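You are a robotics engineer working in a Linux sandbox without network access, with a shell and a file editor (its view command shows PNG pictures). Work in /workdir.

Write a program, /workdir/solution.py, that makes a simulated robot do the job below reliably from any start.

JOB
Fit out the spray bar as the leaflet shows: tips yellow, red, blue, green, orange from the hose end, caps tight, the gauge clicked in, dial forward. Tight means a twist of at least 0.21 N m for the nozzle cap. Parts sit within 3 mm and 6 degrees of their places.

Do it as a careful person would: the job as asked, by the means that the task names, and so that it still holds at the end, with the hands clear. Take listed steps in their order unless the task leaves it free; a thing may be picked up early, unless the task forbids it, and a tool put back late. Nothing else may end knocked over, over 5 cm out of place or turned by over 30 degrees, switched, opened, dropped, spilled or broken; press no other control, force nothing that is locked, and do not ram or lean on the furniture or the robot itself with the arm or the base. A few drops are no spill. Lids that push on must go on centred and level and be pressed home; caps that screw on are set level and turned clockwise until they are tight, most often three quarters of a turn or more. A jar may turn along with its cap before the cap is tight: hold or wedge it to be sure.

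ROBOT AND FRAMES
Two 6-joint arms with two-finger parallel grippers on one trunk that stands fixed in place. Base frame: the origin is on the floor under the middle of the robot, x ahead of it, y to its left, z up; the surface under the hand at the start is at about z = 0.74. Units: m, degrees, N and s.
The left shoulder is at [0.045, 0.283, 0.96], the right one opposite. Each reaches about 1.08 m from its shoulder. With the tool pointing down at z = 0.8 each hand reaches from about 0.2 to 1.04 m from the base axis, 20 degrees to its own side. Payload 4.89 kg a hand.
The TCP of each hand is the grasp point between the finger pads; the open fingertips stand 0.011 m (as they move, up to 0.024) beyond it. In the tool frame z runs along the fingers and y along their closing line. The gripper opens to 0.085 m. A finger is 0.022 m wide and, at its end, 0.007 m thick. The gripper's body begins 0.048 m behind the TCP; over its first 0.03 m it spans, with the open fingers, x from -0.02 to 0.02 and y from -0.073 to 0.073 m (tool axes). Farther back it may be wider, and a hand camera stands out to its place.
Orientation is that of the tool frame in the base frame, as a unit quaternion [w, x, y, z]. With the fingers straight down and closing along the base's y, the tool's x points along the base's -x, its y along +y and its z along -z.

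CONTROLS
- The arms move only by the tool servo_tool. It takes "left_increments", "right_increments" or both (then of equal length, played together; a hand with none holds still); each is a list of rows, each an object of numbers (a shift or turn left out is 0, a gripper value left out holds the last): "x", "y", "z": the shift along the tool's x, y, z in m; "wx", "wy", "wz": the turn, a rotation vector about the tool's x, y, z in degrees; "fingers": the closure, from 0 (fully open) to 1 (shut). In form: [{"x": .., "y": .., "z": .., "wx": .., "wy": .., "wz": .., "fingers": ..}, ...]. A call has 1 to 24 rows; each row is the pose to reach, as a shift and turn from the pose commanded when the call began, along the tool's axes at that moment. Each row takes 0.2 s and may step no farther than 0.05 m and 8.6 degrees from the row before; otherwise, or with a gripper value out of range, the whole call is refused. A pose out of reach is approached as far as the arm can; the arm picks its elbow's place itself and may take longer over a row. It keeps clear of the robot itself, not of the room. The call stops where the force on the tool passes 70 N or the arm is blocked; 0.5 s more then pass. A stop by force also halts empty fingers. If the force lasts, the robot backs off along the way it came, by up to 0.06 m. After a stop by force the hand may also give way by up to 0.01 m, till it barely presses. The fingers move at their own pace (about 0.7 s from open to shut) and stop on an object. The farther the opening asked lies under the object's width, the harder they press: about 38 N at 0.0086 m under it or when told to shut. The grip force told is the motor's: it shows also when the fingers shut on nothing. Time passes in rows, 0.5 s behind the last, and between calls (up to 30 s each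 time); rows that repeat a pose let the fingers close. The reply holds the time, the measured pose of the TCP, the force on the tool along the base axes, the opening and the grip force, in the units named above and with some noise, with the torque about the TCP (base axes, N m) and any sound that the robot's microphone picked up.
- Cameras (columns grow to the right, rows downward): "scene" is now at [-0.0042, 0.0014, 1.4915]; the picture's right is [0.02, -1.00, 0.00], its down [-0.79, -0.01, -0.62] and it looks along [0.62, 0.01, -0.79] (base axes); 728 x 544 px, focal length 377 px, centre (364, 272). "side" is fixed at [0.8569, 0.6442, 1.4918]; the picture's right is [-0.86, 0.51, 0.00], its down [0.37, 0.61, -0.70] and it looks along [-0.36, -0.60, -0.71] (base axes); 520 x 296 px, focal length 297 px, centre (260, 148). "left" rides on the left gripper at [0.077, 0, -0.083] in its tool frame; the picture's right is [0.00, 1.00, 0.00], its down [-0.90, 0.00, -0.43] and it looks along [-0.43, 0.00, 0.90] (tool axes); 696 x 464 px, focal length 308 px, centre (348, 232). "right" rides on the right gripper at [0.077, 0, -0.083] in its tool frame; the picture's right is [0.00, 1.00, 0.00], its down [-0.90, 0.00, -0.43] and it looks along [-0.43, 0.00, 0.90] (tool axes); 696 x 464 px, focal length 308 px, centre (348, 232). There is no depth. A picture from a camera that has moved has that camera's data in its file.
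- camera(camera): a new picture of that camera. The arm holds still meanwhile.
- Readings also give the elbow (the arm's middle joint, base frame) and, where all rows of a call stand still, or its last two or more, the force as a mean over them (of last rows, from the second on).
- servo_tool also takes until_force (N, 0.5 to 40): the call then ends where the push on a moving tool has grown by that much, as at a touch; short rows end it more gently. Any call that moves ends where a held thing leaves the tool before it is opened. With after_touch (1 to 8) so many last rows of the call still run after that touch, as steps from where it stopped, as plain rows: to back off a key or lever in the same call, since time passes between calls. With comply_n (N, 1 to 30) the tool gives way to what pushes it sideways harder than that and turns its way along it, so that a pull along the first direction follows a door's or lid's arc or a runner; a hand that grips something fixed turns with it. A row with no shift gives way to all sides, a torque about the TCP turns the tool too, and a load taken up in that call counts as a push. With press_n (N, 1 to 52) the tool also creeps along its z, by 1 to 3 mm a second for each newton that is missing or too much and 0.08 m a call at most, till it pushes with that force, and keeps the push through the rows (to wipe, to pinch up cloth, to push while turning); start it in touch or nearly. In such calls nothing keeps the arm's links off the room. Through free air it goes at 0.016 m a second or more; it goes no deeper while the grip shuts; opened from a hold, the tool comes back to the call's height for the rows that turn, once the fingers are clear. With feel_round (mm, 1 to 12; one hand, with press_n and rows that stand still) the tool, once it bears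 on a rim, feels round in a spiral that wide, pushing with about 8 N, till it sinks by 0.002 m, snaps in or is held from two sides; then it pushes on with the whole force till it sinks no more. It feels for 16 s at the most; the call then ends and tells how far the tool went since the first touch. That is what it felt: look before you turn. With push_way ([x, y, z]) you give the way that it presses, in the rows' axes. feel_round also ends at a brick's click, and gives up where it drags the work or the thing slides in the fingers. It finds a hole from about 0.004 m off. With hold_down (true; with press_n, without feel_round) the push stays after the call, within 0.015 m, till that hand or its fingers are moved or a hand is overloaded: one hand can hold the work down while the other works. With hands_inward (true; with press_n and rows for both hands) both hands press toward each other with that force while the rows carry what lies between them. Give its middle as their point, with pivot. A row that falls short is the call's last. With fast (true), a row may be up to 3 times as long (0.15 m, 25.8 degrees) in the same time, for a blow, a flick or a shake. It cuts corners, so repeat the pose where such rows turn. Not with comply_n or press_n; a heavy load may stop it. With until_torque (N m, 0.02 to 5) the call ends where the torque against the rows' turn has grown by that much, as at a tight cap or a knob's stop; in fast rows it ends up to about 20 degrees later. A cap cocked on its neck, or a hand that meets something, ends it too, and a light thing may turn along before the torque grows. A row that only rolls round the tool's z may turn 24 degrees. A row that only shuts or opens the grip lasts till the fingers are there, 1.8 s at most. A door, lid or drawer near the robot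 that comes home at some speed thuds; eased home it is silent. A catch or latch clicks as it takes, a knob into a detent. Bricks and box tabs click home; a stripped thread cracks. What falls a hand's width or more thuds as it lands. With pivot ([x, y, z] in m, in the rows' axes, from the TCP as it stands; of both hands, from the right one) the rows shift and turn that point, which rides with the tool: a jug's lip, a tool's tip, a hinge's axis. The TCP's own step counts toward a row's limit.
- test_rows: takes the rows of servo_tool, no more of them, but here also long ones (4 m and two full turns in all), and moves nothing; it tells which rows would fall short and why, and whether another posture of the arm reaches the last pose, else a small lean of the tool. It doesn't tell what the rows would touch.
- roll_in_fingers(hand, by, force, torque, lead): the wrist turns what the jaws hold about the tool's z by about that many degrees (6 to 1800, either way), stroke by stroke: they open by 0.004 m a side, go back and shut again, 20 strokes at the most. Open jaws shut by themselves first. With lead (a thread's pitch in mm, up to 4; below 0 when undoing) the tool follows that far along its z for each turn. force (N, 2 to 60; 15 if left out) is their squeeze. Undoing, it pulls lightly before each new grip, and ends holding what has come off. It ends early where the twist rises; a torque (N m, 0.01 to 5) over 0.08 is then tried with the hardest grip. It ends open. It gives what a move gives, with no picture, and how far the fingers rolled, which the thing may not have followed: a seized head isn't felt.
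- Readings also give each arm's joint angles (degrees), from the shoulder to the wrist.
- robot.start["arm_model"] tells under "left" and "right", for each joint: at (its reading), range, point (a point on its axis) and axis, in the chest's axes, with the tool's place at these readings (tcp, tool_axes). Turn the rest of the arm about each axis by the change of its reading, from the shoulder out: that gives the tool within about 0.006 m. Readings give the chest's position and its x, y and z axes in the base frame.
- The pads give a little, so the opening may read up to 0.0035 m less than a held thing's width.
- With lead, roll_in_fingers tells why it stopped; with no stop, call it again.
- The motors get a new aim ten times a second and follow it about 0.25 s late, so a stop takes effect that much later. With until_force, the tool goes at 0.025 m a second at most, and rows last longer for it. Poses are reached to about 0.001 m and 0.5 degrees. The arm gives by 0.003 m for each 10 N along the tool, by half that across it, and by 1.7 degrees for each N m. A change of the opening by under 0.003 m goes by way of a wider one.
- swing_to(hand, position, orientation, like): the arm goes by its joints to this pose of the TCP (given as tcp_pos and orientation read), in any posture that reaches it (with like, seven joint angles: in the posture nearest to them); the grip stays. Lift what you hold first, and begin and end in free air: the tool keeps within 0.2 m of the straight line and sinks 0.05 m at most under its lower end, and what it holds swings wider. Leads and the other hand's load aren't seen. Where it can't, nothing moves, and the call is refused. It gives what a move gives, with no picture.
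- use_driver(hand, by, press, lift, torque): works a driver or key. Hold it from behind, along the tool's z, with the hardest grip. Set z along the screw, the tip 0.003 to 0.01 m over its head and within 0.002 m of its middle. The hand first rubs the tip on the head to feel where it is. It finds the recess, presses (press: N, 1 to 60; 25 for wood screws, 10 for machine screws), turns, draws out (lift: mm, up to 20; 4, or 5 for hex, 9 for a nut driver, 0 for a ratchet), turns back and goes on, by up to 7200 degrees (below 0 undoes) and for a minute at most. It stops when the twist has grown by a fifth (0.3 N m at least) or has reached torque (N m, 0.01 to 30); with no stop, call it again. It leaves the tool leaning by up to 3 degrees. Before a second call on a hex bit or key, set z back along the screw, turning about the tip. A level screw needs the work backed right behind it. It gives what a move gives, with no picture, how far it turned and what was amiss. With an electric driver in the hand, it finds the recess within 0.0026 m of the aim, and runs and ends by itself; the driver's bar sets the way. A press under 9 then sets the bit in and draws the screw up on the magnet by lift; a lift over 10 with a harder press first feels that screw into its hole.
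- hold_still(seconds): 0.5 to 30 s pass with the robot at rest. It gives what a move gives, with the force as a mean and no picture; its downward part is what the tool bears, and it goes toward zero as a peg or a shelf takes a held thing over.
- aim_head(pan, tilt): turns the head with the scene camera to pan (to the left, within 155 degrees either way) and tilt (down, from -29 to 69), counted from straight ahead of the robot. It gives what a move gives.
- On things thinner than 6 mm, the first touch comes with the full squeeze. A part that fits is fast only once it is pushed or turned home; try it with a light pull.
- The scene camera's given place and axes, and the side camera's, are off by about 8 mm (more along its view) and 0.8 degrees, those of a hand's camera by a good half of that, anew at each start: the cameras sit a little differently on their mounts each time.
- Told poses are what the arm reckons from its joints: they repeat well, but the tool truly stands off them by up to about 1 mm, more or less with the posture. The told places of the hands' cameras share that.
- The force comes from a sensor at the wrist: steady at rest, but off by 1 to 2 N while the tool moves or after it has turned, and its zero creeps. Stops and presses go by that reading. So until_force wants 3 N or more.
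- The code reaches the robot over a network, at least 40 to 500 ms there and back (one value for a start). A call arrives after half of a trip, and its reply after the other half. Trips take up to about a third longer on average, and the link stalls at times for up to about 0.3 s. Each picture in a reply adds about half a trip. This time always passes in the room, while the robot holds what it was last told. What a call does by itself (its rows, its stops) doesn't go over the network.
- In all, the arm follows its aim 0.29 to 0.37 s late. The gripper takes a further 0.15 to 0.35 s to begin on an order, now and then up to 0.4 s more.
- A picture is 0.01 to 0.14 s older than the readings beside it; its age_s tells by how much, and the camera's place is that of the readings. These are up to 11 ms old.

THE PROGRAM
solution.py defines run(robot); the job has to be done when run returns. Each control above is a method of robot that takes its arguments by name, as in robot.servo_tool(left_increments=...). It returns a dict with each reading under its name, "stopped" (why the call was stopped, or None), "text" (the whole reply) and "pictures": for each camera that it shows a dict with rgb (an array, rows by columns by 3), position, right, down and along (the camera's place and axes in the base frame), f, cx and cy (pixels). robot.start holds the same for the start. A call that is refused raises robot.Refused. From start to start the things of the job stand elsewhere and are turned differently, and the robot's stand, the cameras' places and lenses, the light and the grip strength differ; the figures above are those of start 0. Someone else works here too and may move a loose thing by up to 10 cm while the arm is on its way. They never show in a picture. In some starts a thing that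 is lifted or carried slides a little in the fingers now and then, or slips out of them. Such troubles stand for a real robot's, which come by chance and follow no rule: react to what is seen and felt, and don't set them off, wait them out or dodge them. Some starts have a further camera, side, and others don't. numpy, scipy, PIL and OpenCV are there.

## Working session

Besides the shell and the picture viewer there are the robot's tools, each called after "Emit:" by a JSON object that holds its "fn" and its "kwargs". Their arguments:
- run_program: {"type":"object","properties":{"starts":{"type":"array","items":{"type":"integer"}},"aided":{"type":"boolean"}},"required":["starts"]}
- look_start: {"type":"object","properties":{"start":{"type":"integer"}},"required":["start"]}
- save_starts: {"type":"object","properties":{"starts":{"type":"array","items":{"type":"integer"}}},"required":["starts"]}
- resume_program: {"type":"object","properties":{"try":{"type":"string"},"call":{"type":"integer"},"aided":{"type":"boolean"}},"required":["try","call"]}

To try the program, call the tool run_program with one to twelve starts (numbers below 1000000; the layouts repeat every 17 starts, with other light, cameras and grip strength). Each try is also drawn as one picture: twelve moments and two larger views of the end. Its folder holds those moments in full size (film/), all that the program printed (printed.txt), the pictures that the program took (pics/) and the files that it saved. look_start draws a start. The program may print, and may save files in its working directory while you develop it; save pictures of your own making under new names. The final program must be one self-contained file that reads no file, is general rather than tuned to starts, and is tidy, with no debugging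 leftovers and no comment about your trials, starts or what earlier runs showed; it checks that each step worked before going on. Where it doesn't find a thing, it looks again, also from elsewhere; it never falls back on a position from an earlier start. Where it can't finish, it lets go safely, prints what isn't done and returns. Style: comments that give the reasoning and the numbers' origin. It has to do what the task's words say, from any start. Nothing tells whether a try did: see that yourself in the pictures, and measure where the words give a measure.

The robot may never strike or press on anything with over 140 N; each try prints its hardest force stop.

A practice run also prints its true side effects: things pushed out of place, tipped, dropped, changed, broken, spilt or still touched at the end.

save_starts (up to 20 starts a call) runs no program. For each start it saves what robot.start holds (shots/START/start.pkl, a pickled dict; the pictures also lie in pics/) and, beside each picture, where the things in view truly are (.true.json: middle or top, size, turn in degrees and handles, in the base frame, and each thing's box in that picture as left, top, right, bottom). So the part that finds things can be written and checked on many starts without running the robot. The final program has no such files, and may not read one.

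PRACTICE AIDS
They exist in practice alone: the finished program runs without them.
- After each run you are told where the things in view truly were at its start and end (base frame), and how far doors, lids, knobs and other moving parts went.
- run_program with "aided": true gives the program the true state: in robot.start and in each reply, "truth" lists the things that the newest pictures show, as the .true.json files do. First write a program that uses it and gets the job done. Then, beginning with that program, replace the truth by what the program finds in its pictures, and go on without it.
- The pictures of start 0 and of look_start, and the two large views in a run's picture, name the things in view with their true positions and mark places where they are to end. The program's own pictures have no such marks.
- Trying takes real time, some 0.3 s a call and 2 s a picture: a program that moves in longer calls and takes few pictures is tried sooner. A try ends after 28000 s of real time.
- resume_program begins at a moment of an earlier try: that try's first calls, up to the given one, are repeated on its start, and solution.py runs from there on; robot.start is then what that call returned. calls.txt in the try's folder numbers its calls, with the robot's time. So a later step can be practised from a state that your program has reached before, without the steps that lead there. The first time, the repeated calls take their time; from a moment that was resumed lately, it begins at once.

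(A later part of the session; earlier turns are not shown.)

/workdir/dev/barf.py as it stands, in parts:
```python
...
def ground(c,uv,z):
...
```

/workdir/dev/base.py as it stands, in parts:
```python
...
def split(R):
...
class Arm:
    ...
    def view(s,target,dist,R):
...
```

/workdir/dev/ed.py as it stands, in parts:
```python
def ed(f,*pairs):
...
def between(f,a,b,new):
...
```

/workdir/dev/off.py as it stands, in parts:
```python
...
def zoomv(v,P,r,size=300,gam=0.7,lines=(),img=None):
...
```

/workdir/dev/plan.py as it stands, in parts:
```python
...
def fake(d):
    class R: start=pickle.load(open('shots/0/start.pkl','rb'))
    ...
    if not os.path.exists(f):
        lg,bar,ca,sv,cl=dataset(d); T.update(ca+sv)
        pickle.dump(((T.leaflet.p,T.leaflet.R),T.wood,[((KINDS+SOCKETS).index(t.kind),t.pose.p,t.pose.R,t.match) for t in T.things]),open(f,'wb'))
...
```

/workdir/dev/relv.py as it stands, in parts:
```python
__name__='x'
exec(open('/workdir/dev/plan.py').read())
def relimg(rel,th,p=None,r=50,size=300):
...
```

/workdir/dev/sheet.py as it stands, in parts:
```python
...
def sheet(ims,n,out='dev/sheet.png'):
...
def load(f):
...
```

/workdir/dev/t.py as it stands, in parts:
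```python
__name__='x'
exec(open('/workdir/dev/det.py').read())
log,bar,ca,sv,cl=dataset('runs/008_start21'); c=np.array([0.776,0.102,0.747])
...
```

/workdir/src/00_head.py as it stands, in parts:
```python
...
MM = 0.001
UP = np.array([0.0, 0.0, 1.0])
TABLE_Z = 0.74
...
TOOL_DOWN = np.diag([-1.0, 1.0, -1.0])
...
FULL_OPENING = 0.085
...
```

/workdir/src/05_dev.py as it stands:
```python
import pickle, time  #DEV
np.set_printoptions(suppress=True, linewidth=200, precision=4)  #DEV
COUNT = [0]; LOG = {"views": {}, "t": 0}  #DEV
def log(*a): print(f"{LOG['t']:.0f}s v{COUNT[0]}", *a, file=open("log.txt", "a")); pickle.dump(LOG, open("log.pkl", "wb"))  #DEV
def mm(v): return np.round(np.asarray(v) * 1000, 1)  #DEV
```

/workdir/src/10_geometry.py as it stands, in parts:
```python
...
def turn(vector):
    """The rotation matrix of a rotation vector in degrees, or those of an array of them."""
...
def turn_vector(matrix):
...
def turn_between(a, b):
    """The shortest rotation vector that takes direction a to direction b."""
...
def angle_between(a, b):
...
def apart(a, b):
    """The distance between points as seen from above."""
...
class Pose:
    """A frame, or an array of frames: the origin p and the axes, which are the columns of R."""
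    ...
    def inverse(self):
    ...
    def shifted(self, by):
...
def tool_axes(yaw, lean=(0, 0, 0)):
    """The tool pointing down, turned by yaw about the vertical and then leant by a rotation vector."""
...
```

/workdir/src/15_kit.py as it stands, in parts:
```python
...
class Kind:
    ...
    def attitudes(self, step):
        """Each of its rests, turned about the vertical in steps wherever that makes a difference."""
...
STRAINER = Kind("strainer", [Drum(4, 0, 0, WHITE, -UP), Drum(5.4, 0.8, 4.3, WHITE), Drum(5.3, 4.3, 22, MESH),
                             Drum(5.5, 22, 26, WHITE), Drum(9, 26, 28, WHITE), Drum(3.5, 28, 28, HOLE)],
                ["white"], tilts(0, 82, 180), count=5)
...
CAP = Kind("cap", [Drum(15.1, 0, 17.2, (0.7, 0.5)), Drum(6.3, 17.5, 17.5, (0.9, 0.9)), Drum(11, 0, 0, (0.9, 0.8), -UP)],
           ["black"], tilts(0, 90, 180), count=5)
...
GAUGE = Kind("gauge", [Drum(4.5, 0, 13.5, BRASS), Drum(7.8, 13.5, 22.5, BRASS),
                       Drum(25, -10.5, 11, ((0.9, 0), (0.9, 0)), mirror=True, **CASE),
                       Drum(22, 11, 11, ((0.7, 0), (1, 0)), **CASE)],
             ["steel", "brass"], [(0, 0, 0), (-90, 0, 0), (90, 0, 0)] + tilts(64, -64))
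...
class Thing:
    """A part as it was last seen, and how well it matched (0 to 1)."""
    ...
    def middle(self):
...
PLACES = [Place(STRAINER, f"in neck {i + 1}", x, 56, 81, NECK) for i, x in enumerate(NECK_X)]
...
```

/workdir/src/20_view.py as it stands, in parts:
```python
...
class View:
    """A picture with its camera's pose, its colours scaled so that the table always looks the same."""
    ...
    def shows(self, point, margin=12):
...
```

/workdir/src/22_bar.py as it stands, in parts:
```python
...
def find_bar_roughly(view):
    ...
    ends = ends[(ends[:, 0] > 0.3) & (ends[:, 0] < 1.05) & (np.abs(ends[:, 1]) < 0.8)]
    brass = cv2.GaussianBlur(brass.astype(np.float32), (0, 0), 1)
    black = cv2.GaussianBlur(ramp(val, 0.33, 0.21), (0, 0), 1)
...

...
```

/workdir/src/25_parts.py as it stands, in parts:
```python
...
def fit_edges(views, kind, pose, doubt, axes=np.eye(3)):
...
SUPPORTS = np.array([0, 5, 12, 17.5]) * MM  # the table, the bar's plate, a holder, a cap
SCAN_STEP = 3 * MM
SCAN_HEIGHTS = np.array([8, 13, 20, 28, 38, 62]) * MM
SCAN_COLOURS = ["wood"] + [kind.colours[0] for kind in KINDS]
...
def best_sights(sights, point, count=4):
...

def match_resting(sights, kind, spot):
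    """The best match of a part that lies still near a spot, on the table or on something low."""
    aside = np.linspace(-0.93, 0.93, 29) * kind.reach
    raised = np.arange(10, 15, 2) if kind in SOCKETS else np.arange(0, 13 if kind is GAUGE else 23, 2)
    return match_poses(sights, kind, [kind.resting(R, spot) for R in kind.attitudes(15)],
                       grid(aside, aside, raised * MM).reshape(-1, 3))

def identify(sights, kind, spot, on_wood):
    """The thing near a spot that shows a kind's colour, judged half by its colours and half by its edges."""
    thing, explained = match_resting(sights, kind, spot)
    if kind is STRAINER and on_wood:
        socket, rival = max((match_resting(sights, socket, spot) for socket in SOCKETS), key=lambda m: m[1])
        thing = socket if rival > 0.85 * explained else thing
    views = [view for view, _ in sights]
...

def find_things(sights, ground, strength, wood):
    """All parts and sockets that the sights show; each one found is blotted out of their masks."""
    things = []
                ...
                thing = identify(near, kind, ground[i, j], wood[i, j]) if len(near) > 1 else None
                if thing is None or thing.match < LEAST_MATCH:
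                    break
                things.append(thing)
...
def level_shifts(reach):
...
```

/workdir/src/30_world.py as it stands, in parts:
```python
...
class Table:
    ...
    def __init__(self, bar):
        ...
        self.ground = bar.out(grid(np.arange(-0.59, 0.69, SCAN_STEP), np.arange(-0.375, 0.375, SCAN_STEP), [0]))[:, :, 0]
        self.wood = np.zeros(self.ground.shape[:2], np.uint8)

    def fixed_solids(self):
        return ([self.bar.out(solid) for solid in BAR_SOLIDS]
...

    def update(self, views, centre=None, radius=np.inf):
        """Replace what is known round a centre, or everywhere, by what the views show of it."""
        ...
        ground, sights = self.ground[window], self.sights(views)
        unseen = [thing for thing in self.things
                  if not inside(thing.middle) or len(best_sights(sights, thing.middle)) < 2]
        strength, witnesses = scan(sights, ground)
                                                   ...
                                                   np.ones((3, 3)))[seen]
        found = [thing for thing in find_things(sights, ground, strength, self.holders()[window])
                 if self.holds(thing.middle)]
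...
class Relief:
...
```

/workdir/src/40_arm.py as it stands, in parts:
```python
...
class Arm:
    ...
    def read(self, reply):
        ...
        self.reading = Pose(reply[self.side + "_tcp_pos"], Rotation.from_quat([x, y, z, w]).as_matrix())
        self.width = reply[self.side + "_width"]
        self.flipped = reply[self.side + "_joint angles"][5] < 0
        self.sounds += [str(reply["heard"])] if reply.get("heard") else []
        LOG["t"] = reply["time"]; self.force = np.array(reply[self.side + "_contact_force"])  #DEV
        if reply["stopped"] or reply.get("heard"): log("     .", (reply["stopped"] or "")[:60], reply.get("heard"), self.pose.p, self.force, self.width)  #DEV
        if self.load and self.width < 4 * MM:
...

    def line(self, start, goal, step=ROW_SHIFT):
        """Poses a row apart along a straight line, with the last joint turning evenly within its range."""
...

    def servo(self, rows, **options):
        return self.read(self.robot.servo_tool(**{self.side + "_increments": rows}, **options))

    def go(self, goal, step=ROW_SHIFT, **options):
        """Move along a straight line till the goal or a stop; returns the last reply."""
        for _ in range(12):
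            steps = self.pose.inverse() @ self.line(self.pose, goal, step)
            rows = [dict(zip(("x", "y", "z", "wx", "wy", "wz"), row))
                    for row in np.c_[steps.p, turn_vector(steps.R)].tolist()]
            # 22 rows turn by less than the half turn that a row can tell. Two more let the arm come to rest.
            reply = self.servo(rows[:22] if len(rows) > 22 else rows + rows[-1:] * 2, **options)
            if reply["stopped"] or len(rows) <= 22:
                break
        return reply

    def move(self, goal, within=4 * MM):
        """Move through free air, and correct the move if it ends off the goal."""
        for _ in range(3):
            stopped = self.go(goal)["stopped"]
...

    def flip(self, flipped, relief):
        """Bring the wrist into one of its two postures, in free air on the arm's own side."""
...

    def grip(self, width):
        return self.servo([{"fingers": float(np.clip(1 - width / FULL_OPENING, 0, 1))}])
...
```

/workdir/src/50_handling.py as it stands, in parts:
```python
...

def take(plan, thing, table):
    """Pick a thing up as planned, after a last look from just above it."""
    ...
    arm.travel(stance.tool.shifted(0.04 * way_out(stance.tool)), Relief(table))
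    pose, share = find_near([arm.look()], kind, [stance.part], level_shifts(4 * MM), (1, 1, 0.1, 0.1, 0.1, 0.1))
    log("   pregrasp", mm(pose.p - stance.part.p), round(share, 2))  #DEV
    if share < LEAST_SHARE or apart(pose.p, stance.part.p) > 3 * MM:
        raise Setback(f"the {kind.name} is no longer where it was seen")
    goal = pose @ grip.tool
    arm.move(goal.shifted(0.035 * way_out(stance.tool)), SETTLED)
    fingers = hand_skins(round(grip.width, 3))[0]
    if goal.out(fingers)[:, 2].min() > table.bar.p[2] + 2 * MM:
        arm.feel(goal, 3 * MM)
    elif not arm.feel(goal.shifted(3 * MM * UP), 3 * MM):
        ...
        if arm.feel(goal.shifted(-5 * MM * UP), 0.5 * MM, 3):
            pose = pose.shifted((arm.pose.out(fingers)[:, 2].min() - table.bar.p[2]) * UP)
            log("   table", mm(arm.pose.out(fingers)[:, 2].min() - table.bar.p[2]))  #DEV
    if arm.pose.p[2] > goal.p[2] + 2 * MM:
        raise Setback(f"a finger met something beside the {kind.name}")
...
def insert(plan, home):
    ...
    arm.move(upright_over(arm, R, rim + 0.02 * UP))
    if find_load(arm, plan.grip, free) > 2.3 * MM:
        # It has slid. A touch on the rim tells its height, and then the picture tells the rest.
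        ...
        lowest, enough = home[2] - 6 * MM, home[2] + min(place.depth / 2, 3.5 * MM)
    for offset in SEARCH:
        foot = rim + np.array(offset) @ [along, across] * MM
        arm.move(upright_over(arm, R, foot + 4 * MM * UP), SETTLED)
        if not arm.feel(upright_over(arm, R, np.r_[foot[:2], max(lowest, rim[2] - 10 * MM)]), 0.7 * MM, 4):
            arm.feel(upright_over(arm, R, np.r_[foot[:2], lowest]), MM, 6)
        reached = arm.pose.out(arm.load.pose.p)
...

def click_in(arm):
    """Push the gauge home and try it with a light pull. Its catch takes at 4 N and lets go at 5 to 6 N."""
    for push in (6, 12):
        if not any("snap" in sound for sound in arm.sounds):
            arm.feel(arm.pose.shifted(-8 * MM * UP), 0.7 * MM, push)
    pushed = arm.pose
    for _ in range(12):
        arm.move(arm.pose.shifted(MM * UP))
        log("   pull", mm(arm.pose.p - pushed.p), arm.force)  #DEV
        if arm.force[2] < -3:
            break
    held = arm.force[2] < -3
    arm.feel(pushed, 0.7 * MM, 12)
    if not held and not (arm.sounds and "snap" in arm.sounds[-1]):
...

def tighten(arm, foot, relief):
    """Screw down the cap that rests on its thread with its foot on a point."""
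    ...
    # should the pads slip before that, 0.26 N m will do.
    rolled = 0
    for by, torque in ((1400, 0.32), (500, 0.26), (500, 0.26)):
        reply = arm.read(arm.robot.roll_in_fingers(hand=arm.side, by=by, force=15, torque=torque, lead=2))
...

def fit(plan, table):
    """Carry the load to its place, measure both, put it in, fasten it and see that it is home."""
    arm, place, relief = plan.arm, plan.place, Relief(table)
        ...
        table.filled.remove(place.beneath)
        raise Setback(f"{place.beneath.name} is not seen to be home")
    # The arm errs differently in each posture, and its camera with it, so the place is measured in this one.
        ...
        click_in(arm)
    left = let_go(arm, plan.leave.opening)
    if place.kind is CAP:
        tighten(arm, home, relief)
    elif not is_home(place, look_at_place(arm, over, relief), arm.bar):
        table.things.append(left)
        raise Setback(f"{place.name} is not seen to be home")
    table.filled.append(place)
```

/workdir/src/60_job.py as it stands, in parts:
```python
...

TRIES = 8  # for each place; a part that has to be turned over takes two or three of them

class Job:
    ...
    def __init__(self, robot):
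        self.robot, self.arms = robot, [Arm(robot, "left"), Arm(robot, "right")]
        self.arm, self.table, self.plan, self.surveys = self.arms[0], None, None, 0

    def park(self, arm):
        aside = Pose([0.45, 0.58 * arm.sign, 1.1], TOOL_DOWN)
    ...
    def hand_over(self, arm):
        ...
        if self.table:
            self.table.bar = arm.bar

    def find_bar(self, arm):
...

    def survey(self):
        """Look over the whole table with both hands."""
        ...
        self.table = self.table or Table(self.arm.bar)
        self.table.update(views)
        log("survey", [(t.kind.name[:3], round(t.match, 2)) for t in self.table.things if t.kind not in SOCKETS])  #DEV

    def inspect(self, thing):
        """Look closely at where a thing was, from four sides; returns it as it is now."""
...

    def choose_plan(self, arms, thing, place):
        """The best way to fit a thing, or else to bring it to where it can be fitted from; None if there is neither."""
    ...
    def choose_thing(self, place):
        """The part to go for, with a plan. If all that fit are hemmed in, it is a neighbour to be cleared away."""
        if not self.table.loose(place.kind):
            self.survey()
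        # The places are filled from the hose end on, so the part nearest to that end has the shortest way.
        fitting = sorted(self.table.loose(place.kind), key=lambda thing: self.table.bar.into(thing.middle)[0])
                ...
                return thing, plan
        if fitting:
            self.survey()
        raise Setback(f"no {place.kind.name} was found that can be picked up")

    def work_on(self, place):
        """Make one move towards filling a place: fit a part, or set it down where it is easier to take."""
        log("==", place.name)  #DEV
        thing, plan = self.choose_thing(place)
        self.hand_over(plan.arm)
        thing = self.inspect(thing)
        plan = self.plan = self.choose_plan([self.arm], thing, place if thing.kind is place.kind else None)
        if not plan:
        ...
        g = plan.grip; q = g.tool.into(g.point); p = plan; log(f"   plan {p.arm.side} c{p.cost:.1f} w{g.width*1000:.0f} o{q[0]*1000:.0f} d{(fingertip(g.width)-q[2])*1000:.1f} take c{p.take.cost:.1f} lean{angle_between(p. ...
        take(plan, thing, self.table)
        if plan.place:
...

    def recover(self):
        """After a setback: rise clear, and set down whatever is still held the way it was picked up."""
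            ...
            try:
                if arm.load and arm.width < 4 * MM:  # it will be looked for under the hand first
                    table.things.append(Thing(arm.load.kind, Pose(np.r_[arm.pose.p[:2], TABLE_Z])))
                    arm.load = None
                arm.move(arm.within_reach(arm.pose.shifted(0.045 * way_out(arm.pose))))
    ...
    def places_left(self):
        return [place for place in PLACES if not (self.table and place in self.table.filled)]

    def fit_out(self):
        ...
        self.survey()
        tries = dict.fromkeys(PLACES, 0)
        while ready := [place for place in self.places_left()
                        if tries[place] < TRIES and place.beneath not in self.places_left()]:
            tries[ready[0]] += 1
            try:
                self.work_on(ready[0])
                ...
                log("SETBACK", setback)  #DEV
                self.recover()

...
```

```bash
cd /workdir; f=runs/019_start6/log.txt; grep -v 'force on the tool change' $f | grep -v 'survey\| held \[' | cut -c1-130 | awk '/yellow tip on neck 1/{p=1} p' | head -42;  grep -v 'force on the tool change' $f | cut -c1-150 | awk '/the cap on neck 1/{p=1} p'
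```

```text
1369s v242 == the yellow tip on neck 1
1388s v246    inspect 0.08 [ 1.4 -0.2 -5.5] at [ 634.3 -102.9  763.7] tilt 0 0.78
1388s v246    plan left c0.7 w12 o4 d5.5 take c0.4 lean0 op28 leave c0.0 lean0
1401s v247    pregrasp [ 0.8 -1.   0. ] 0.72
1407s v247    gripped 11.6 [ 0.2 -0.   0.2] [ 0.  -0.2  0.2]
1416s v249    home? the strainer in neck 1 0.93 0.63 [-0.  -0.  -1.3] 0
1416s v249    landmark [-0.3  0.1 -0.5] 0.59
1424s v250    insert (0, 0) [ 0.5 -0.2 -1.9] [-0.1 -0.1  0.7]
1430s v252    home? the yellow tip on neck 1 0.82 0.75 [-0.2 -0.8 -1. ] 0
1430s v252 == the red tip on neck 2
1448s v256    inspect 0.08 [ 1.2 -0.   0. ] at [664.  161.8 751.7] tilt 0 0.66
1448s v256    plan left c0.0 w12 o0 d5.5 take c0.0 lean0 op28 leave c0.0 lean0
1462s v257    pregrasp [-0.9  0.4 -0. ] 0.7
1469s v257    gripped 12.0 [0.1 0.3 0.2] [-0.2  0.1  0.5]
1476s v259    home? the strainer in neck 2 0.91 0.61 [ 0.1  1.2 -0.8] 0
1476s v259    landmark [ 1.  -0.  -0.4] 0.61
1485s v260    insert (0, 0) [0.2 0.2 4.8] [-0.3  0.4  0.4]
1490s v261    insert (2, 0) [-2.  -0.   4.8] [-0.2  0.1  0.3]
1494s v262    insert (-2, 0) [2.4 0.  7.9] [-0.1 -0.1  0.1]
1502s v263    insert (0, 1.8) [0.  1.8 6.4] [-0.4 -0.3  0.9]
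1506s v264    insert (0, -1.8) [-0.2 -1.1  7.1] [ 0.3 -0.1  0.1]
1510s v265    insert (4, 0) [-4.3  0.7  7.8] [ 0.  -0.1  0.6]
1515s v266    insert (-4, 0) [ 4.3 -0.6  7.7] [ 0.  -0.1  0.6]
1519s v267    insert (6, 0) [-5.8  1.6  7.7] [-0.1 -0.2  0.5]
1524s v268    insert (-6, 0) [ 5.5 -0.8  8.1] [ 0.  -0.2  0.4]
1525s v269 SETBACK the red tip would not go in
1538s v269 == the red tip on neck 2
1557s v273    inspect 0.08 [ 1.1 -0.9 -0.2] at [439.2 150.  751.7] tilt 0 0.7
1557s v273    plan left c0.0 w12 o0 d5.5 take c0.0 lean0 op28 leave c0.0 lean0
1568s v274    pregrasp [-1.   0.6 -0. ] 0.62
1575s v274    gripped 12.0 [ 0.1  0.5 -0.1] [ 0.5  0.1 -0.5]
1583s v276    home? the strainer in neck 2 0.93 0.61 [-0.4  0.6 -1.2] 0
1583s v276    landmark [ 0.4  0.5 -0.5] 0.56
1589s v277    insert (0, 0) [ 0.5 -0.   4.5] [-0.4  0.1  0.3]
1595s v278    insert (2, 0) [-1.6  0.2  4.6] [0.5 0.1 0.4]
1601s v279    insert (-2, 0) [ 1.6 -0.5  7.7] [-0.1  0.   0.5]
1606s v280    insert (0, 1.8) [0.3 1.7 6.8] [ 0.4 -0.3 -0.1]
1610s v281    insert (0, -1.8) [-0.5 -1.3  6.5] [ 0.1 -0.1 -0.5]
1615s v282    insert (4, 0) [-3.9  0.   7.6] [ 0.  -0.1  0.6]
1619s v283    insert (-4, 0) [ 3.7 -0.7  7.7] [0.2 0.1 0.6]
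1624s v284    insert (6, 0) [-6.4  0.5  7.9] [-0.3  0.   0.5]
1628s v285    insert (-6, 0) [ 5.7 -0.9  7.8] [ 0.1 -0.1  0.3]
3555s v556 == the cap on neck 1
3580s v560    inspect 0.08 [ 1.2  1.9 -0. ] at [555.1 560.3 749.4] tilt 0 0.75
3580s v560    plan left c1.2 w31 o0 d6.5 take c0.0 lean0 op40 leave c1.2 lean0
3591s v561    pregrasp [ 0.1 -0.8 -0. ] 0.67
3597s v561    gripped 30.0 [-0.2  0.2  0. ] [-0.2 -0.3  0. ]
3606s v563    home? the yellow tip on neck 1 0.81 0.73 [ 0.1 -0.7 -1.2] 0
3606s v563    landmark [-1.  -0.1 -0.5] 0.7
3608s v564    held [2.4 0.  0. ] foot [2.5 0.  0. ] [0.  0.4 0. ] 0.5 30.0
3615s v565    held [-2.4  0.   0. ] foot [-2.5  0.   0. ] [ 0.  -0.2  0. ] 0.58 30.0
3626s v565    insert (0, 0) [ 0.4 -0.1  0.3] [-0.2  0.2  0.2]
3703s v565    roll 1050.0 7 [ 1.2 -0.1 -4.8] [-0.25, 0.1, 0.11] 45.2
3727s v565      . the twist at the wrist rose to the torque asked for None [0.6168 0.2848 0.8397] [-0.3 -1.3  1.1] 0.0452
3727s v565    roll 38.0 2 [ 1.4  0.1 -4.4] [0.19, -0.01, -0.06] 45.2
3730s v565 == the gauge in the coupler
3755s v569    inspect 0.08 [-0.4 -0.7 -0. ] at [717.1  15.8 776.7] tilt 0 0.76
3755s v569    plan right c0.1 w22 o0 d10.0 take c0.0 lean0 op32 leave c0.0 lean0
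3765s v570    pregrasp [-0.  -0.1  0. ] 0.49
3771s v570    gripped 22.0 [ 0.   0.2 -0.3] [ 0.  -0.4  0.1]
3782s v572    landmark [ 0.1  0.  -0.1] 0.72
3783s v573    held [ 0.3 -0.   0. ] foot [ 0.9 -0.   0. ] [-0.   0.7 -0. ] 0.69 22.0
3788s v573    insert (0, 0) [ 0.4 -0.3 10.7] [-0.2 -0.2 -1.4]
3790s v574    held [-0. -0.  0.] foot [0.5 0.1 0. ] [-0.1  0.6 -0. ] 0.68 22.0
3802s v574    insert (2, 0) [-0.2 -0.9 -0.1] [-0.3  5.9 -1.8]
3803s v574    pull [0. 0. 0.] [ 0.3  6.2 -4.9]
3811s v576    home? the gauge in the coupler 0.73 0.73 [-0.6 -0.6 -1. ] 0.2
3815s v576 END 9 736.172568291
```

```bash
cd /workdir; cat >> dev/off.py <<'E'
def views_of(d,ns):
    L=pickle.load(open(d+'/log.pkl','rb'))
    fs=sorted([f for f in glob.glob(d+'/pics/*.png') if ('left' in f or 'right' in f) and '/000_' not in f],key=lambda f:int(f.split('/')[-1].split('_')[0]))
    out=[]
    for n in ns:
        side,w,m=L['views'][n]; v=View(load(fs[n-1]),L[side]['mount'],w); v.side=side; v.n=n; out.append(v)
    return out,{s:Pose(*L[s]['bar']) for s in ('left','right') if s in L}
E
grep survey runs/019_start6/log.txt | sed 's/np.float32//g' | cut -c1-20,190-400 | head -5
cat > /tmp/a.py <<'E'
exec(open('/workdir/dev/off.py').read())
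vs,b=views_of('runs/019_start6',range(115,163)); P=np.array([.573,.18,.753])
vs=sorted([v for v in vs if v.shows(P)],key=lambda v:np.linalg.norm(v.pose.p-P))[:6]
sheet([zoomv(v,P,.04,200) for v in vs],6)
E
python3 /tmp/a.py
```

```text
115s v28 survey [('gcap', (0.79)), ('str', (0.87)), ('str', (0.82)), ('str', (0.74)), ('str', (0.71)), ('str', (0.5))]
609s v92 survey [('g', (0.8)), ('str', (0.84)), ('str', (0.54)), ('cap', (0.79)), ('str', 1.0)]
849s v130 survey [(''cap', (0.8)), ('str', (0.54)), ('str', 1.0)]
919s v146 survey [('ap', (0.74)), ('str', (0.54)), ('str', 1.0)]
995s v162 survey [('tr', (0.5)), ('str', (0.52)), ('cap', (0.78)), ('str', 1.0)]
```

View /workdir/dev/sheet.png

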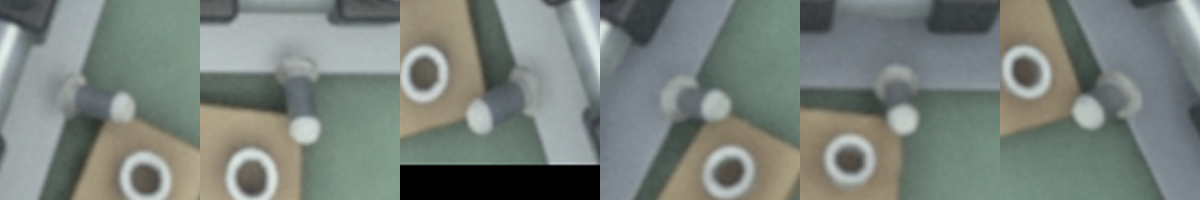

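```bash
cd /workdir; cat > /tmp/e.py <<'E'
exec(open('/workdir/dev/ed.py').read())
ed('src/30_world.py','''    def fixed_solids(self):''','''    def reckon_from(self, bar):
        """Shift everything to where another arm, which sees the bar a few mm elsewhere, will find it."""
        shift, self.bar = bar.p - self.bar.p, bar
        self.ground, self.leaflet = self.ground + shift, self.leaflet.shifted(shift)
        for thing in self.things:
            thing.pose = thing.pose.shifted(shift)

    def fixed_solids(self):''','''        unseen = [thing for thing in self.things
                  if not inside(thing.middle) or len(best_sights(sights, thing.middle)) < 2]''','''        unseen = [thing for thing in self.things
                  if centre is not None and (not inside(thing.middle) or len(best_sights(sights, thing.middle)) < 2)]''',
'def update(self, views, centre=None, radius=np.inf):','def update(self, views, sought, centre=None, radius=np.inf):','self.holders()[window])','self.holders()[window], sought)')
ed('src/25_parts.py','''def match_resting(sights, kind, spot):
    """The best match of a part that lies still near a spot, on the table or on something low."""''','''def match_resting(sights, kind, spot, attitudes=None):
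    """The best match of a part that lies still near a spot, on the table or on something low."""''',
'np.arange(0, 13 if kind','np.arange(-2, 13 if kind','for R in kind.attitudes(15)]','for R in attitudes or kind.attitudes(15)]',
'''def identify(sights, kind, spot, on_wood):''','''def identify(sights, kind, spot, on_wood=False, attitudes=None):''','thing, explained = match_resting(sights, kind, spot)','thing, explained = match_resting(sights, kind, spot, attitudes)',
'''        thing = socket if rival > 0.85 * explained else thing''','''        sunk = thing.pose.R[2, 2] > 0.9 and thing.pose.p[2] < spot[2] + 6 * MM and apart(thing.middle, socket.middle) < 5 * MM
        thing = socket if sunk or rival > 0.85 * explained else thing''',
'''def find_things(sights, ground, strength, wood):
    """All parts and sockets that the sights show; each one found is blotted out of their masks."""''','''def find_things(sights, ground, strength, wood, sought):
    """All parts and sockets that the sights show; each one found is blotted out of their masks.

    The kind that is sought is also tried in the attitudes in which it may lean on something.
    """''','''                if thing is None or thing.match < LEAST_MATCH:
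''','''                if thing and thing.kind is sought and 0.3 < thing.match < 0.65:
                    leaning = identify(near, kind, ground[i, j], wood[i, j], LEANING)
                    thing = leaning if leaning.match > max(thing.match, LEAST_MATCH) + 0.06 else thing
                if thing is None or thing.match < LEAST_MATCH:
''','''SCAN_STEP = 3 * MM
''','''LEANING = [turn([0, 0, yaw]) @ turn([0, tilt, 0]) for tilt in (20, 42, 64, 120, 140, 160) for yaw in range(0, 360, 24)]
SCAN_STEP = 3 * MM
''')
between('src/40_arm.py','    def line(self','    def servo(self','''    def line(self, start, goal, step=ROW_SHIFT, turn_step=ROW_TURN):
        """Poses a row apart along a straight line, with the last joint turning evenly within its range."""
        ends = [np.r_[tool.p, turn_between(-UP, tool.R[:, 2]), self.posture(tool, self.flipped)[1]]
                for tool in (start, goal)]
        for count in range(int(np.linalg.norm(goal.p - start.p) / step) + 1, 400):
            x = np.linspace(*ends, count + 1)
            poses = self.rolled(Pose(x[:, :3], tool_axes(0, x[:, 3:6])), x[:, 6])
            if np.linalg.norm(turn_vector((poses[:-1].inverse() @ poses[1:]).R), axis=1).max() <= turn_step:
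                return poses[1:]
        raise Setback(f"the {self.side} wrist would pass its dead point")

''')
between('src/40_arm.py','    def go(self','    def move(self','''    def go(self, goal, step=ROW_SHIFT, **options):
        """Move along a straight line till the goal or a stop; returns the last reply."""
        turn_step, most = ROW_TURN, 22  # so many rows turn by less than the half turn that a row can tell
        if not options and not self.load and np.linalg.norm(turn_vector(self.pose.R.T @ goal.R)) > 40:
            turn_step, most, options = 2 * ROW_TURN, 11, {"fast": True}  # an empty hand may turn briskly
        for _ in range(12):
            steps = self.pose.inverse() @ self.line(self.pose, goal, step, turn_step)
            rows = [dict(zip(("x", "y", "z", "wx", "wy", "wz"), row))
                    for row in np.c_[steps.p, turn_vector(steps.R)].tolist()]
            reply = self.servo(rows[:most], **options)
            if reply["stopped"] or len(rows) <= most:
                break
        return reply

''')
between('src/40_arm.py','    def flip(self','    def grip(self','''    def tool_at(self, joints):
        """The tool's pose at given angles of the joints, from the robot's own model of the arm."""
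        start = self.robot.start
        model = start["arm_model"][self.side]
        pose = Pose(start["chest position"], np.transpose(start["chest axes"]))
        for point, axis, at, angle in zip(model["point"], model["axis"], model["at"], joints):
            pose = pose @ Pose(point, turn(np.multiply(axis, angle - at))) @ Pose(point).inverse()
        return pose @ Pose(model["tcp"], np.transpose(model["tool_axes"]))

    def flip(self, flipped, relief):
        """Swing the wrist into one of its two postures, in free air before the robot and in short legs."""
        if flipped == self.flipped:
            return
        wrists = np.array([[110, 90, 0], [20, -90, 0]])  # pointing down, and pointing level
        legs = [np.r_[13 * self.sign, 5, 0, 105, wrist] + [0, 4, 0, 12, 16, 0, 0]
                for wrist in np.linspace(*wrists[::1 if flipped else -1], 4)]
        self.travel(self.tool_at(legs[0]), relief)
        for joints in legs[1:]:
            tool = self.tool_at(joints)
            x, y, z, w = Rotation.from_matrix(tool.R).as_quat().tolist()
            for _ in range(2):  # a part that slips out stops a swing, but the wrist must not stay half way
                reply = self.robot.swing_to(hand=self.side, position=tool.p.tolist(), orientation=[w, x, y, z],
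                                            like=joints.tolist())
                log("   swing", reply["stopped"], reply[self.side + "_joint angles"], mm(tool.p))  #DEV
                if not reply["stopped"]:
                    break
        self.read(reply)
        if flipped != self.flipped:
            raise Setback(f"the {self.side} wrist did not swing over")

''')
ed('src/40_arm.py','''        wrists = np.array([[110, 90, 0], [20, -90, 0]])  # pointing down, and pointing level
        legs = [np.r_[13 * self.sign, 5, 0, 105, wrist] + [0, 4, 0, 12, 16, 0, 0]
                for wrist in np.linspace(*wrists[::1 if flipped else -1], 4)]''','''        wrists = np.array([[127, 90, 0], [37, -90, 0]])  # pointing down, and pointing level
        legs = [np.r_[10 * self.sign, 0, 0, 127, wrist] for wrist in np.linspace(*wrists[::1 if flipped else -1], 4)]''',
'''        LOG["t"] = reply["time"]; self.force = np.array(reply[self.side + "_contact_force"])  #DEV
''','''        LOG["t"] = reply["time"]  #DEV
''','''        self.width = reply[self.side + "_width"]
''','''        self.width, self.force = reply[self.side + "_width"], np.array(reply[self.side + "_contact_force"])
''')
ed('src/50_handling.py','def take(plan, thing, table):','def take(plan, thing, views, table):',
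'''    pose, share = find_near([arm.look()], kind, [stance.part], level_shifts(4 * MM), (1, 1, 0.1, 0.1, 0.1, 0.1))
''','''    views = views + [arm.look()]
    pose, share = find_near(views[-1:], kind, [stance.part], level_shifts(4 * MM), (1, 1, 0.1, 0.1, 0.1, 0.1))
''','''    goal = pose @ grip.tool
''','''    pose = fit_edges(views, kind, stance.part, (2, 2, 2, 0.1, 0.1, 0.1))[0]
    log("   refit", mm(pose.p - stance.part.p))  #DEV
    pose = fit_edges(views[-1:], kind, pose, (1, 1, 0.01, 0.1, 0.1, 0.1))[0]
    log("   refit", mm(pose.p - stance.part.p))  #DEV
    goal = pose @ grip.tool
''','''    if goal.out(fingers)[:, 2].min() > table.bar.p[2] + 2 * MM:
''','''    gap = stance.tool.out(fingers)[:, 2].min() - table.bar.p[2]
    if gap > 2 * MM:
''','''            pose = pose.shifted((arm.pose.out(fingers)[:, 2].min() - table.bar.p[2]) * UP)
            log("   table", mm(arm.pose.out(fingers)[:, 2].min() - table.bar.p[2]))  #DEV
''','''            pose = pose.shifted((arm.pose.p[2] + gap - goal.p[2]) * UP)
            log("   table", mm(arm.pose.p[2] + gap - goal.p[2]), "gap", mm(gap))  #DEV
''','''max(lowest, rim[2] - 10 * MM)]), 0.7 * MM, 4):
            arm.feel(upright_over(arm, R, np.r_[foot[:2], lowest]), MM, 6)''','''rim[2] - 5 * MM]), MM, force):
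            arm.feel(upright_over(arm, R, np.r_[foot[:2], lowest]), 1.5 * MM, force)''',
'''    for offset in SEARCH:
''','''    force = 8 if place.kind is GAUGE else 5
    for offset in SEARCH:
''','free) > 2.3 * MM','free) > 2.6 * MM')
between('src/50_handling.py','def click_in','def tighten','''def click_in(arm):
    """Push the gauge home and try it with a light pull. Its catch takes at 4 N and lets go at 5 to 6 N."""
    if not any("snap" in sound for sound in arm.sounds):
        arm.feel(arm.pose.shifted(-10 * MM * UP), force=12)
    pushed = arm.pose
    holds = arm.feel(pushed.shifted(4 * MM * UP), 0.3 * MM, 3)
    log("   pull", holds, mm(arm.pose.p - pushed.p), arm.force, arm.sounds)  #DEV
    arm.feel(pushed.shifted(-6 * MM * UP), force=8)
    if not ("snap" in arm.sounds[-1] if arm.sounds else holds):
        raise Setback("the gauge has not clicked in")


''')
between('src/50_handling.py','    rolled = 0\n','def fit(','''    rolled, stopped = 0, None
    for _ in range(5):
        reply = arm.read(arm.robot.roll_in_fingers(hand=arm.side, by=max(1300 - rolled, 360), force=15, lead=2,
                                                   torque=0.32 if rolled < 1250 else 0.26))
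        log("   roll", reply["fingers rolled"], reply["strokes"], mm(arm.pose.p - goal.p), reply[arm.side + "_moment"], mm(arm.width))  #DEV
        rolled, stopped = rolled + reply["fingers rolled"], reply["stopped"]
        if stopped:
            break
    arm.move(arm.pose.shifted(0.04 * UP))
    if "torque asked for" not in str(stopped):
        raise Setback("the cap did not come tight")


''')
ed('src/50_handling.py','''        raise Setback(f"{place.beneath.name} is not seen to be home")''','''        table.astray[place.beneath] = home
        raise Setback(f"{place.beneath.name} is not seen to be home")''','''    left = let_go(arm, plan.leave.opening)
    if place.kind is CAP:
        tighten(arm, home, relief)
    elif not is_home(place, look_at_place(arm, over, relief), arm.bar):
        table.things.append(left)
''','''    let_go(arm, plan.leave.opening)
    if not is_home(place, look_at_place(arm, over, relief), arm.bar):
        table.astray[place] = home
''','put it in, fasten it and see','put it in and see')
ed('src/30_world.py','''        self.wood = np.zeros(self.ground.shape[:2], np.uint8)
''','''        self.wood = np.zeros(self.ground.shape[:2], np.uint8)
        self.astray = {}  # the places whose parts have gone astray, and where each was last
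''')
between('src/60_job.py','    def inspect(self','    def choose_plan','''    def look_round(self, spot):
        """Close views of a spot from four sides."""
        arm, relief, views = self.arm, Relief(self.table), []
        over = Pose(np.r_[spot[:2], max(TABLE_Z + 0.135, spot[2] + 0.1)], TOOL_DOWN)
        for roll in np.array([135, 45, -45, -135]) * (1 if arm.posture(arm.pose)[1] > 0 else -1):
            arm.hover(arm.rolled(over, roll) @ Pose([0.055, 0, 0]), relief)
            if not views:
                arm.grip(FULL_OPENING)
            views.append(arm.look())
        return views

    def inspect(self, thing):
        """Look closely at where a thing was; returns it as it is now, and the views."""
        table, views = self.table, self.look_round(thing.middle)
        table.things.remove(thing)
        for radius in (0.08, 0.2):
            if thing.middle[2] > TABLE_Z + 0.06:
                self.find_perched(thing.kind, thing.pose.p, views)
            else:
                table.update(views, thing.kind, thing.middle, radius)
            found = min(table.loose(thing.kind), key=lambda other: apart(other.middle, thing.middle), default=None)
            if found: log("   inspect", radius, mm(found.middle - thing.middle), "at", mm(found.middle), "tilt", round(angle_between(found.pose.R[:, 2], UP)), round(found.match, 2))  #DEV
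            if found and apart(found.middle, thing.middle) < 0.03:
                return found, views
        raise Setback(f"the {thing.kind.name} is no longer where it was seen")

    def find_perched(self, kind, foot, views):
        """Look for a part that rests up on the bar near a point, and note it as loose."""
        thing = identify([(view, view.open) for view in views], kind, foot)
        log("   perched", kind.name, mm(thing.pose.p - foot), round(angle_between(thing.pose.R[:, 2], UP)), thing.match)  #DEV
        if thing.match > LEAST_MATCH + 0.1:
            self.table.things.append(thing)

    def trace(self, place, last_seen):
        """Look for a part that has gone astray: in its place, on it, and round where it was last."""
        home = self.table.bar.out(place.home.p)
        if apart(home, last_seen) < 0.08:
            self.hand_over(min(self.arms, key=lambda arm: apart(arm.base, home)))
        views = self.look_round(home if apart(home, last_seen) < 0.08 else last_seen * [1, 1, 0])
        self.table.update(views, place.kind, last_seen, 0.22)
        if apart(home, last_seen) < 0.08:
            if place.kind is not GAUGE and is_home(place, views, self.table.bar):  # a gauge is to be felt home
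                self.table.filled.append(place)
            else:
                self.find_perched(place.kind, home, views)

''')
ed('src/60_job.py','def survey(self):','def survey(self, sought=None):','self.table.update(views)\n','self.table.update(views, sought)\n',
'''            self.table.bar = arm.bar
''','''            self.table.reckon_from(arm.bar)
''','''        if not self.table.loose(place.kind):
            self.survey()
''','','''        if fitting:
            self.survey()
        raise Setback(f"no {place.kind.name} was found that can be picked up")''','''        self.tries[place] += 2
        self.survey(place.kind)
        raise Setback(f"no {place.kind.name} was at hand, so the table was looked over again")''',
'''        thing, plan = self.choose_thing(place)
        self.hand_over(plan.arm)
        thing = self.inspect(thing)
''','''        if place in self.table.astray:
            return self.trace(place, self.table.astray.pop(place))
        if place in self.table.filled:
            return self.fasten(place)
        thing, plan = self.choose_thing(place)
        self.hand_over(plan.arm)
        thing, views = self.inspect(thing)
''','take(plan, thing, self.table)','take(plan, thing, views, self.table)',
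'''    def work_on(self''','''    def fasten(self, place):
        """Tighten a cap, with the arm at work unless that would be nearly stretched out."""
        home = self.table.bar.out(place.home.p)
        self.hand_over(min(self.arms, key=lambda arm: max(apart(arm.base, home), 0.8) - 0.01 * (arm is self.arm)))
        tighten(self.arm, self.table.bar.out(place.home.p), Relief(self.table))
        self.tight.append(place)

    def work_on(self''','def recover(self):','def recover(self, place):',
'''                if arm.load and arm.width < 4 * MM:  # it will be looked for under the hand first
                    table.things.append(Thing(arm.load.kind, Pose(np.r_[arm.pose.p[:2], TABLE_Z])))
                    arm.load = None''','''                if arm.load and arm.width < 4 * MM:
                    arm.load, table.astray[place] = None, arm.pose.p''',
'''        return [place for place in PLACES if not (self.table and place in self.table.filled)]''','''        filled = self.table.filled if self.table else []
        return [place for place in PLACES if place not in (self.tight if place.kind is CAP else filled)]''',
'''        tries = dict.fromkeys(PLACES, 0)
''','','if tries[place] <','if self.tries[place] <','''            tries[ready[0]] += 1
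''','''            self.tries[ready[0]] += 1
            if LOG["t"] > LIMIT: break  #DEV
''','self.recover()','self.recover(ready[0])','''None, None, 0
''','''None, None, 0
        self.tries, self.tight = dict.fromkeys(PLACES, 0), []
''','TRIES = 8 ','TRIES = 12 ','round(t.match, 2)','round(float(t.match), 2)')
ed('src/05_dev.py','COUNT = [0];','LIMIT = 1900; COUNT = [0];')
ed('dev/plan.py','T.update(ca+sv)','T.update(ca+sv,None)')
ed('dev/det.py','T.update(ca+sv)','T.update(ca+sv,None)')
E
python3 /tmp/e.py; ./build.sh dev/none.py
cat > /tmp/a.py <<'E'
__name__='x'
exec(open('/workdir/dev/plan.py').read())
import cProfile,pstats
arms,T=fake('runs/008_start10')
for a in arms:
    print(a.tool_at(a.robot.start[a.side+'_joint angles']).p,a.pose.p,a.posture(a.pose)[:2])
    for w in np.linspace([127,90,0],[37,-90,0],4):
        t=a.tool_at(np.r_[10*a.sign,0,0,127,w]); print(t.p,t.R[:,2],t.R[:,0],a.posture(t,w[1]<0)[:2])
vs,b=views_of('runs/019_start6',range(115,131)); T2=Table(b['left'])
t=time.time(); T2.update(vs,STRAINER); print(time.time()-t,[(mm(x.middle),round(angle_between(x.pose.R[:,2],UP)),float(x.match)) for x in T2.things if x.kind is STRAINER])
def f():
    th=T.loose(CAP)[0]; rel=Relief(T,th); plan_fitting(arms[1],th,PLACES[11],rel)
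    th=T.loose(STRAINER)[0]; rel=Relief(T,th); plan_fitting(arms[1],th,PLACES[1],rel)
f(); cProfile.runctx('f()',globals(),{},'/tmp/prof'); pstats.Stats('/tmp/prof').sort_stats('cumtime').print_stats(12)
E
python3 /tmp/a.py | cut -c1-170 | grep -v '^$'
```

```text
[0.5774 0.2298 1.0241] [0.5771 0.2296 1.0242] (np.float64(0.00044755211030939854), np.float64(-6.952382894620738))
[0.4435 0.2165 0.9071] [ 0. -0. -1.] [-0.9849  0.1733 -0.0001] (np.float64(8.649885180106051e-06), np.float64(-0.9665338066779938))
[0.3344 0.0229 0.9943] [-0.3962 -0.8097 -0.433 ] [-0.853   0.15    0.4999] (np.float64(2.8927970933239027e-05), np.float64(-1.7675465653808997))
[0.4611 0.0006 1.123 ] [ 0.2766 -0.9279  0.25  ] [-0.4925  0.0865  0.866 ] (np.float64(1.0915611888098639e-05), np.float64(1.0857652066237218))
[0.5833 0.1919 1.0491] [ 0.9849 -0.1731 -0.0001] [ 0.0001 -0.0001  1.    ] (np.float64(1.0204903687379115e-10), np.float64(0.00331983372812095))
[ 0.7122 -0.2868  1.012 ] [ 0.7123 -0.287   1.0123] (np.float64(1.5712607604448184e-06), np.float64(0.41194194023920455))
[ 0.4901 -0.3596  0.9071] [ 0. -0. -1.] [-0.9849  0.1732 -0.    ] (np.float64(8.71919640638224e-06), np.float64(0.9703984809805104))
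[ 0.4537 -0.1404  0.9943] [-0.0962  0.8962 -0.433 ] [-0.853  0.15   0.5  ] (np.float64(2.8459091056014762e-05), np.float64(1.7531633791662415))
[ 0.5804 -0.1627  1.123 ] [0.5765 0.7779 0.25  ] [-0.4925  0.0866  0.866 ] (np.float64(1.047486926048049e-05), np.float64(-1.0636192364431423))
[ 0.6299 -0.3842  1.0491] [ 0.9849 -0.1732 -0.    ] [0. 0. 1.] (np.float64(3.3885797488678676e-11), np.float64(-0.0019130253863389522))
11.74730396270752 []
Wed Dec 23 04:50:21 2026    /tmp/prof
         17984 function calls in 0.480 seconds
   Ordered by: cumulative time
   List reduced from 123 to 12 due to restriction <12>
   ncalls  tottime  percall  cumtime  percall filename:lineno(function)
        1    0.000    0.000    0.480    0.480 {built-in method builtins.exec}
        1    0.001    0.001    0.479    0.479 <string>:1(<module>)
        1    0.000    0.000    0.478    0.478 /tmp/a.py:11(f)
        2    0.000    0.000    0.353    0.177 <string>:1299(plan_fitting)
        2    0.000    0.000    0.229    0.115 <string>:1282(cheapest_plan)
        4    0.000    0.000    0.203    0.051 <string>:1254(best)
       10    0.006    0.001    0.200    0.020 <string>:954(crowding)
       80    0.049    0.001    0.173    0.002 <string>:950(headroom)
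        6    0.005    0.001    0.144    0.024 <string>:1239(__init__)
      375    0.077    0.000    0.127    0.000 <string>:946(cells)
        2    0.002    0.001    0.124    0.062 <string>:929(__init__)
       12    0.084    0.007    0.084    0.007 {dilate}
```

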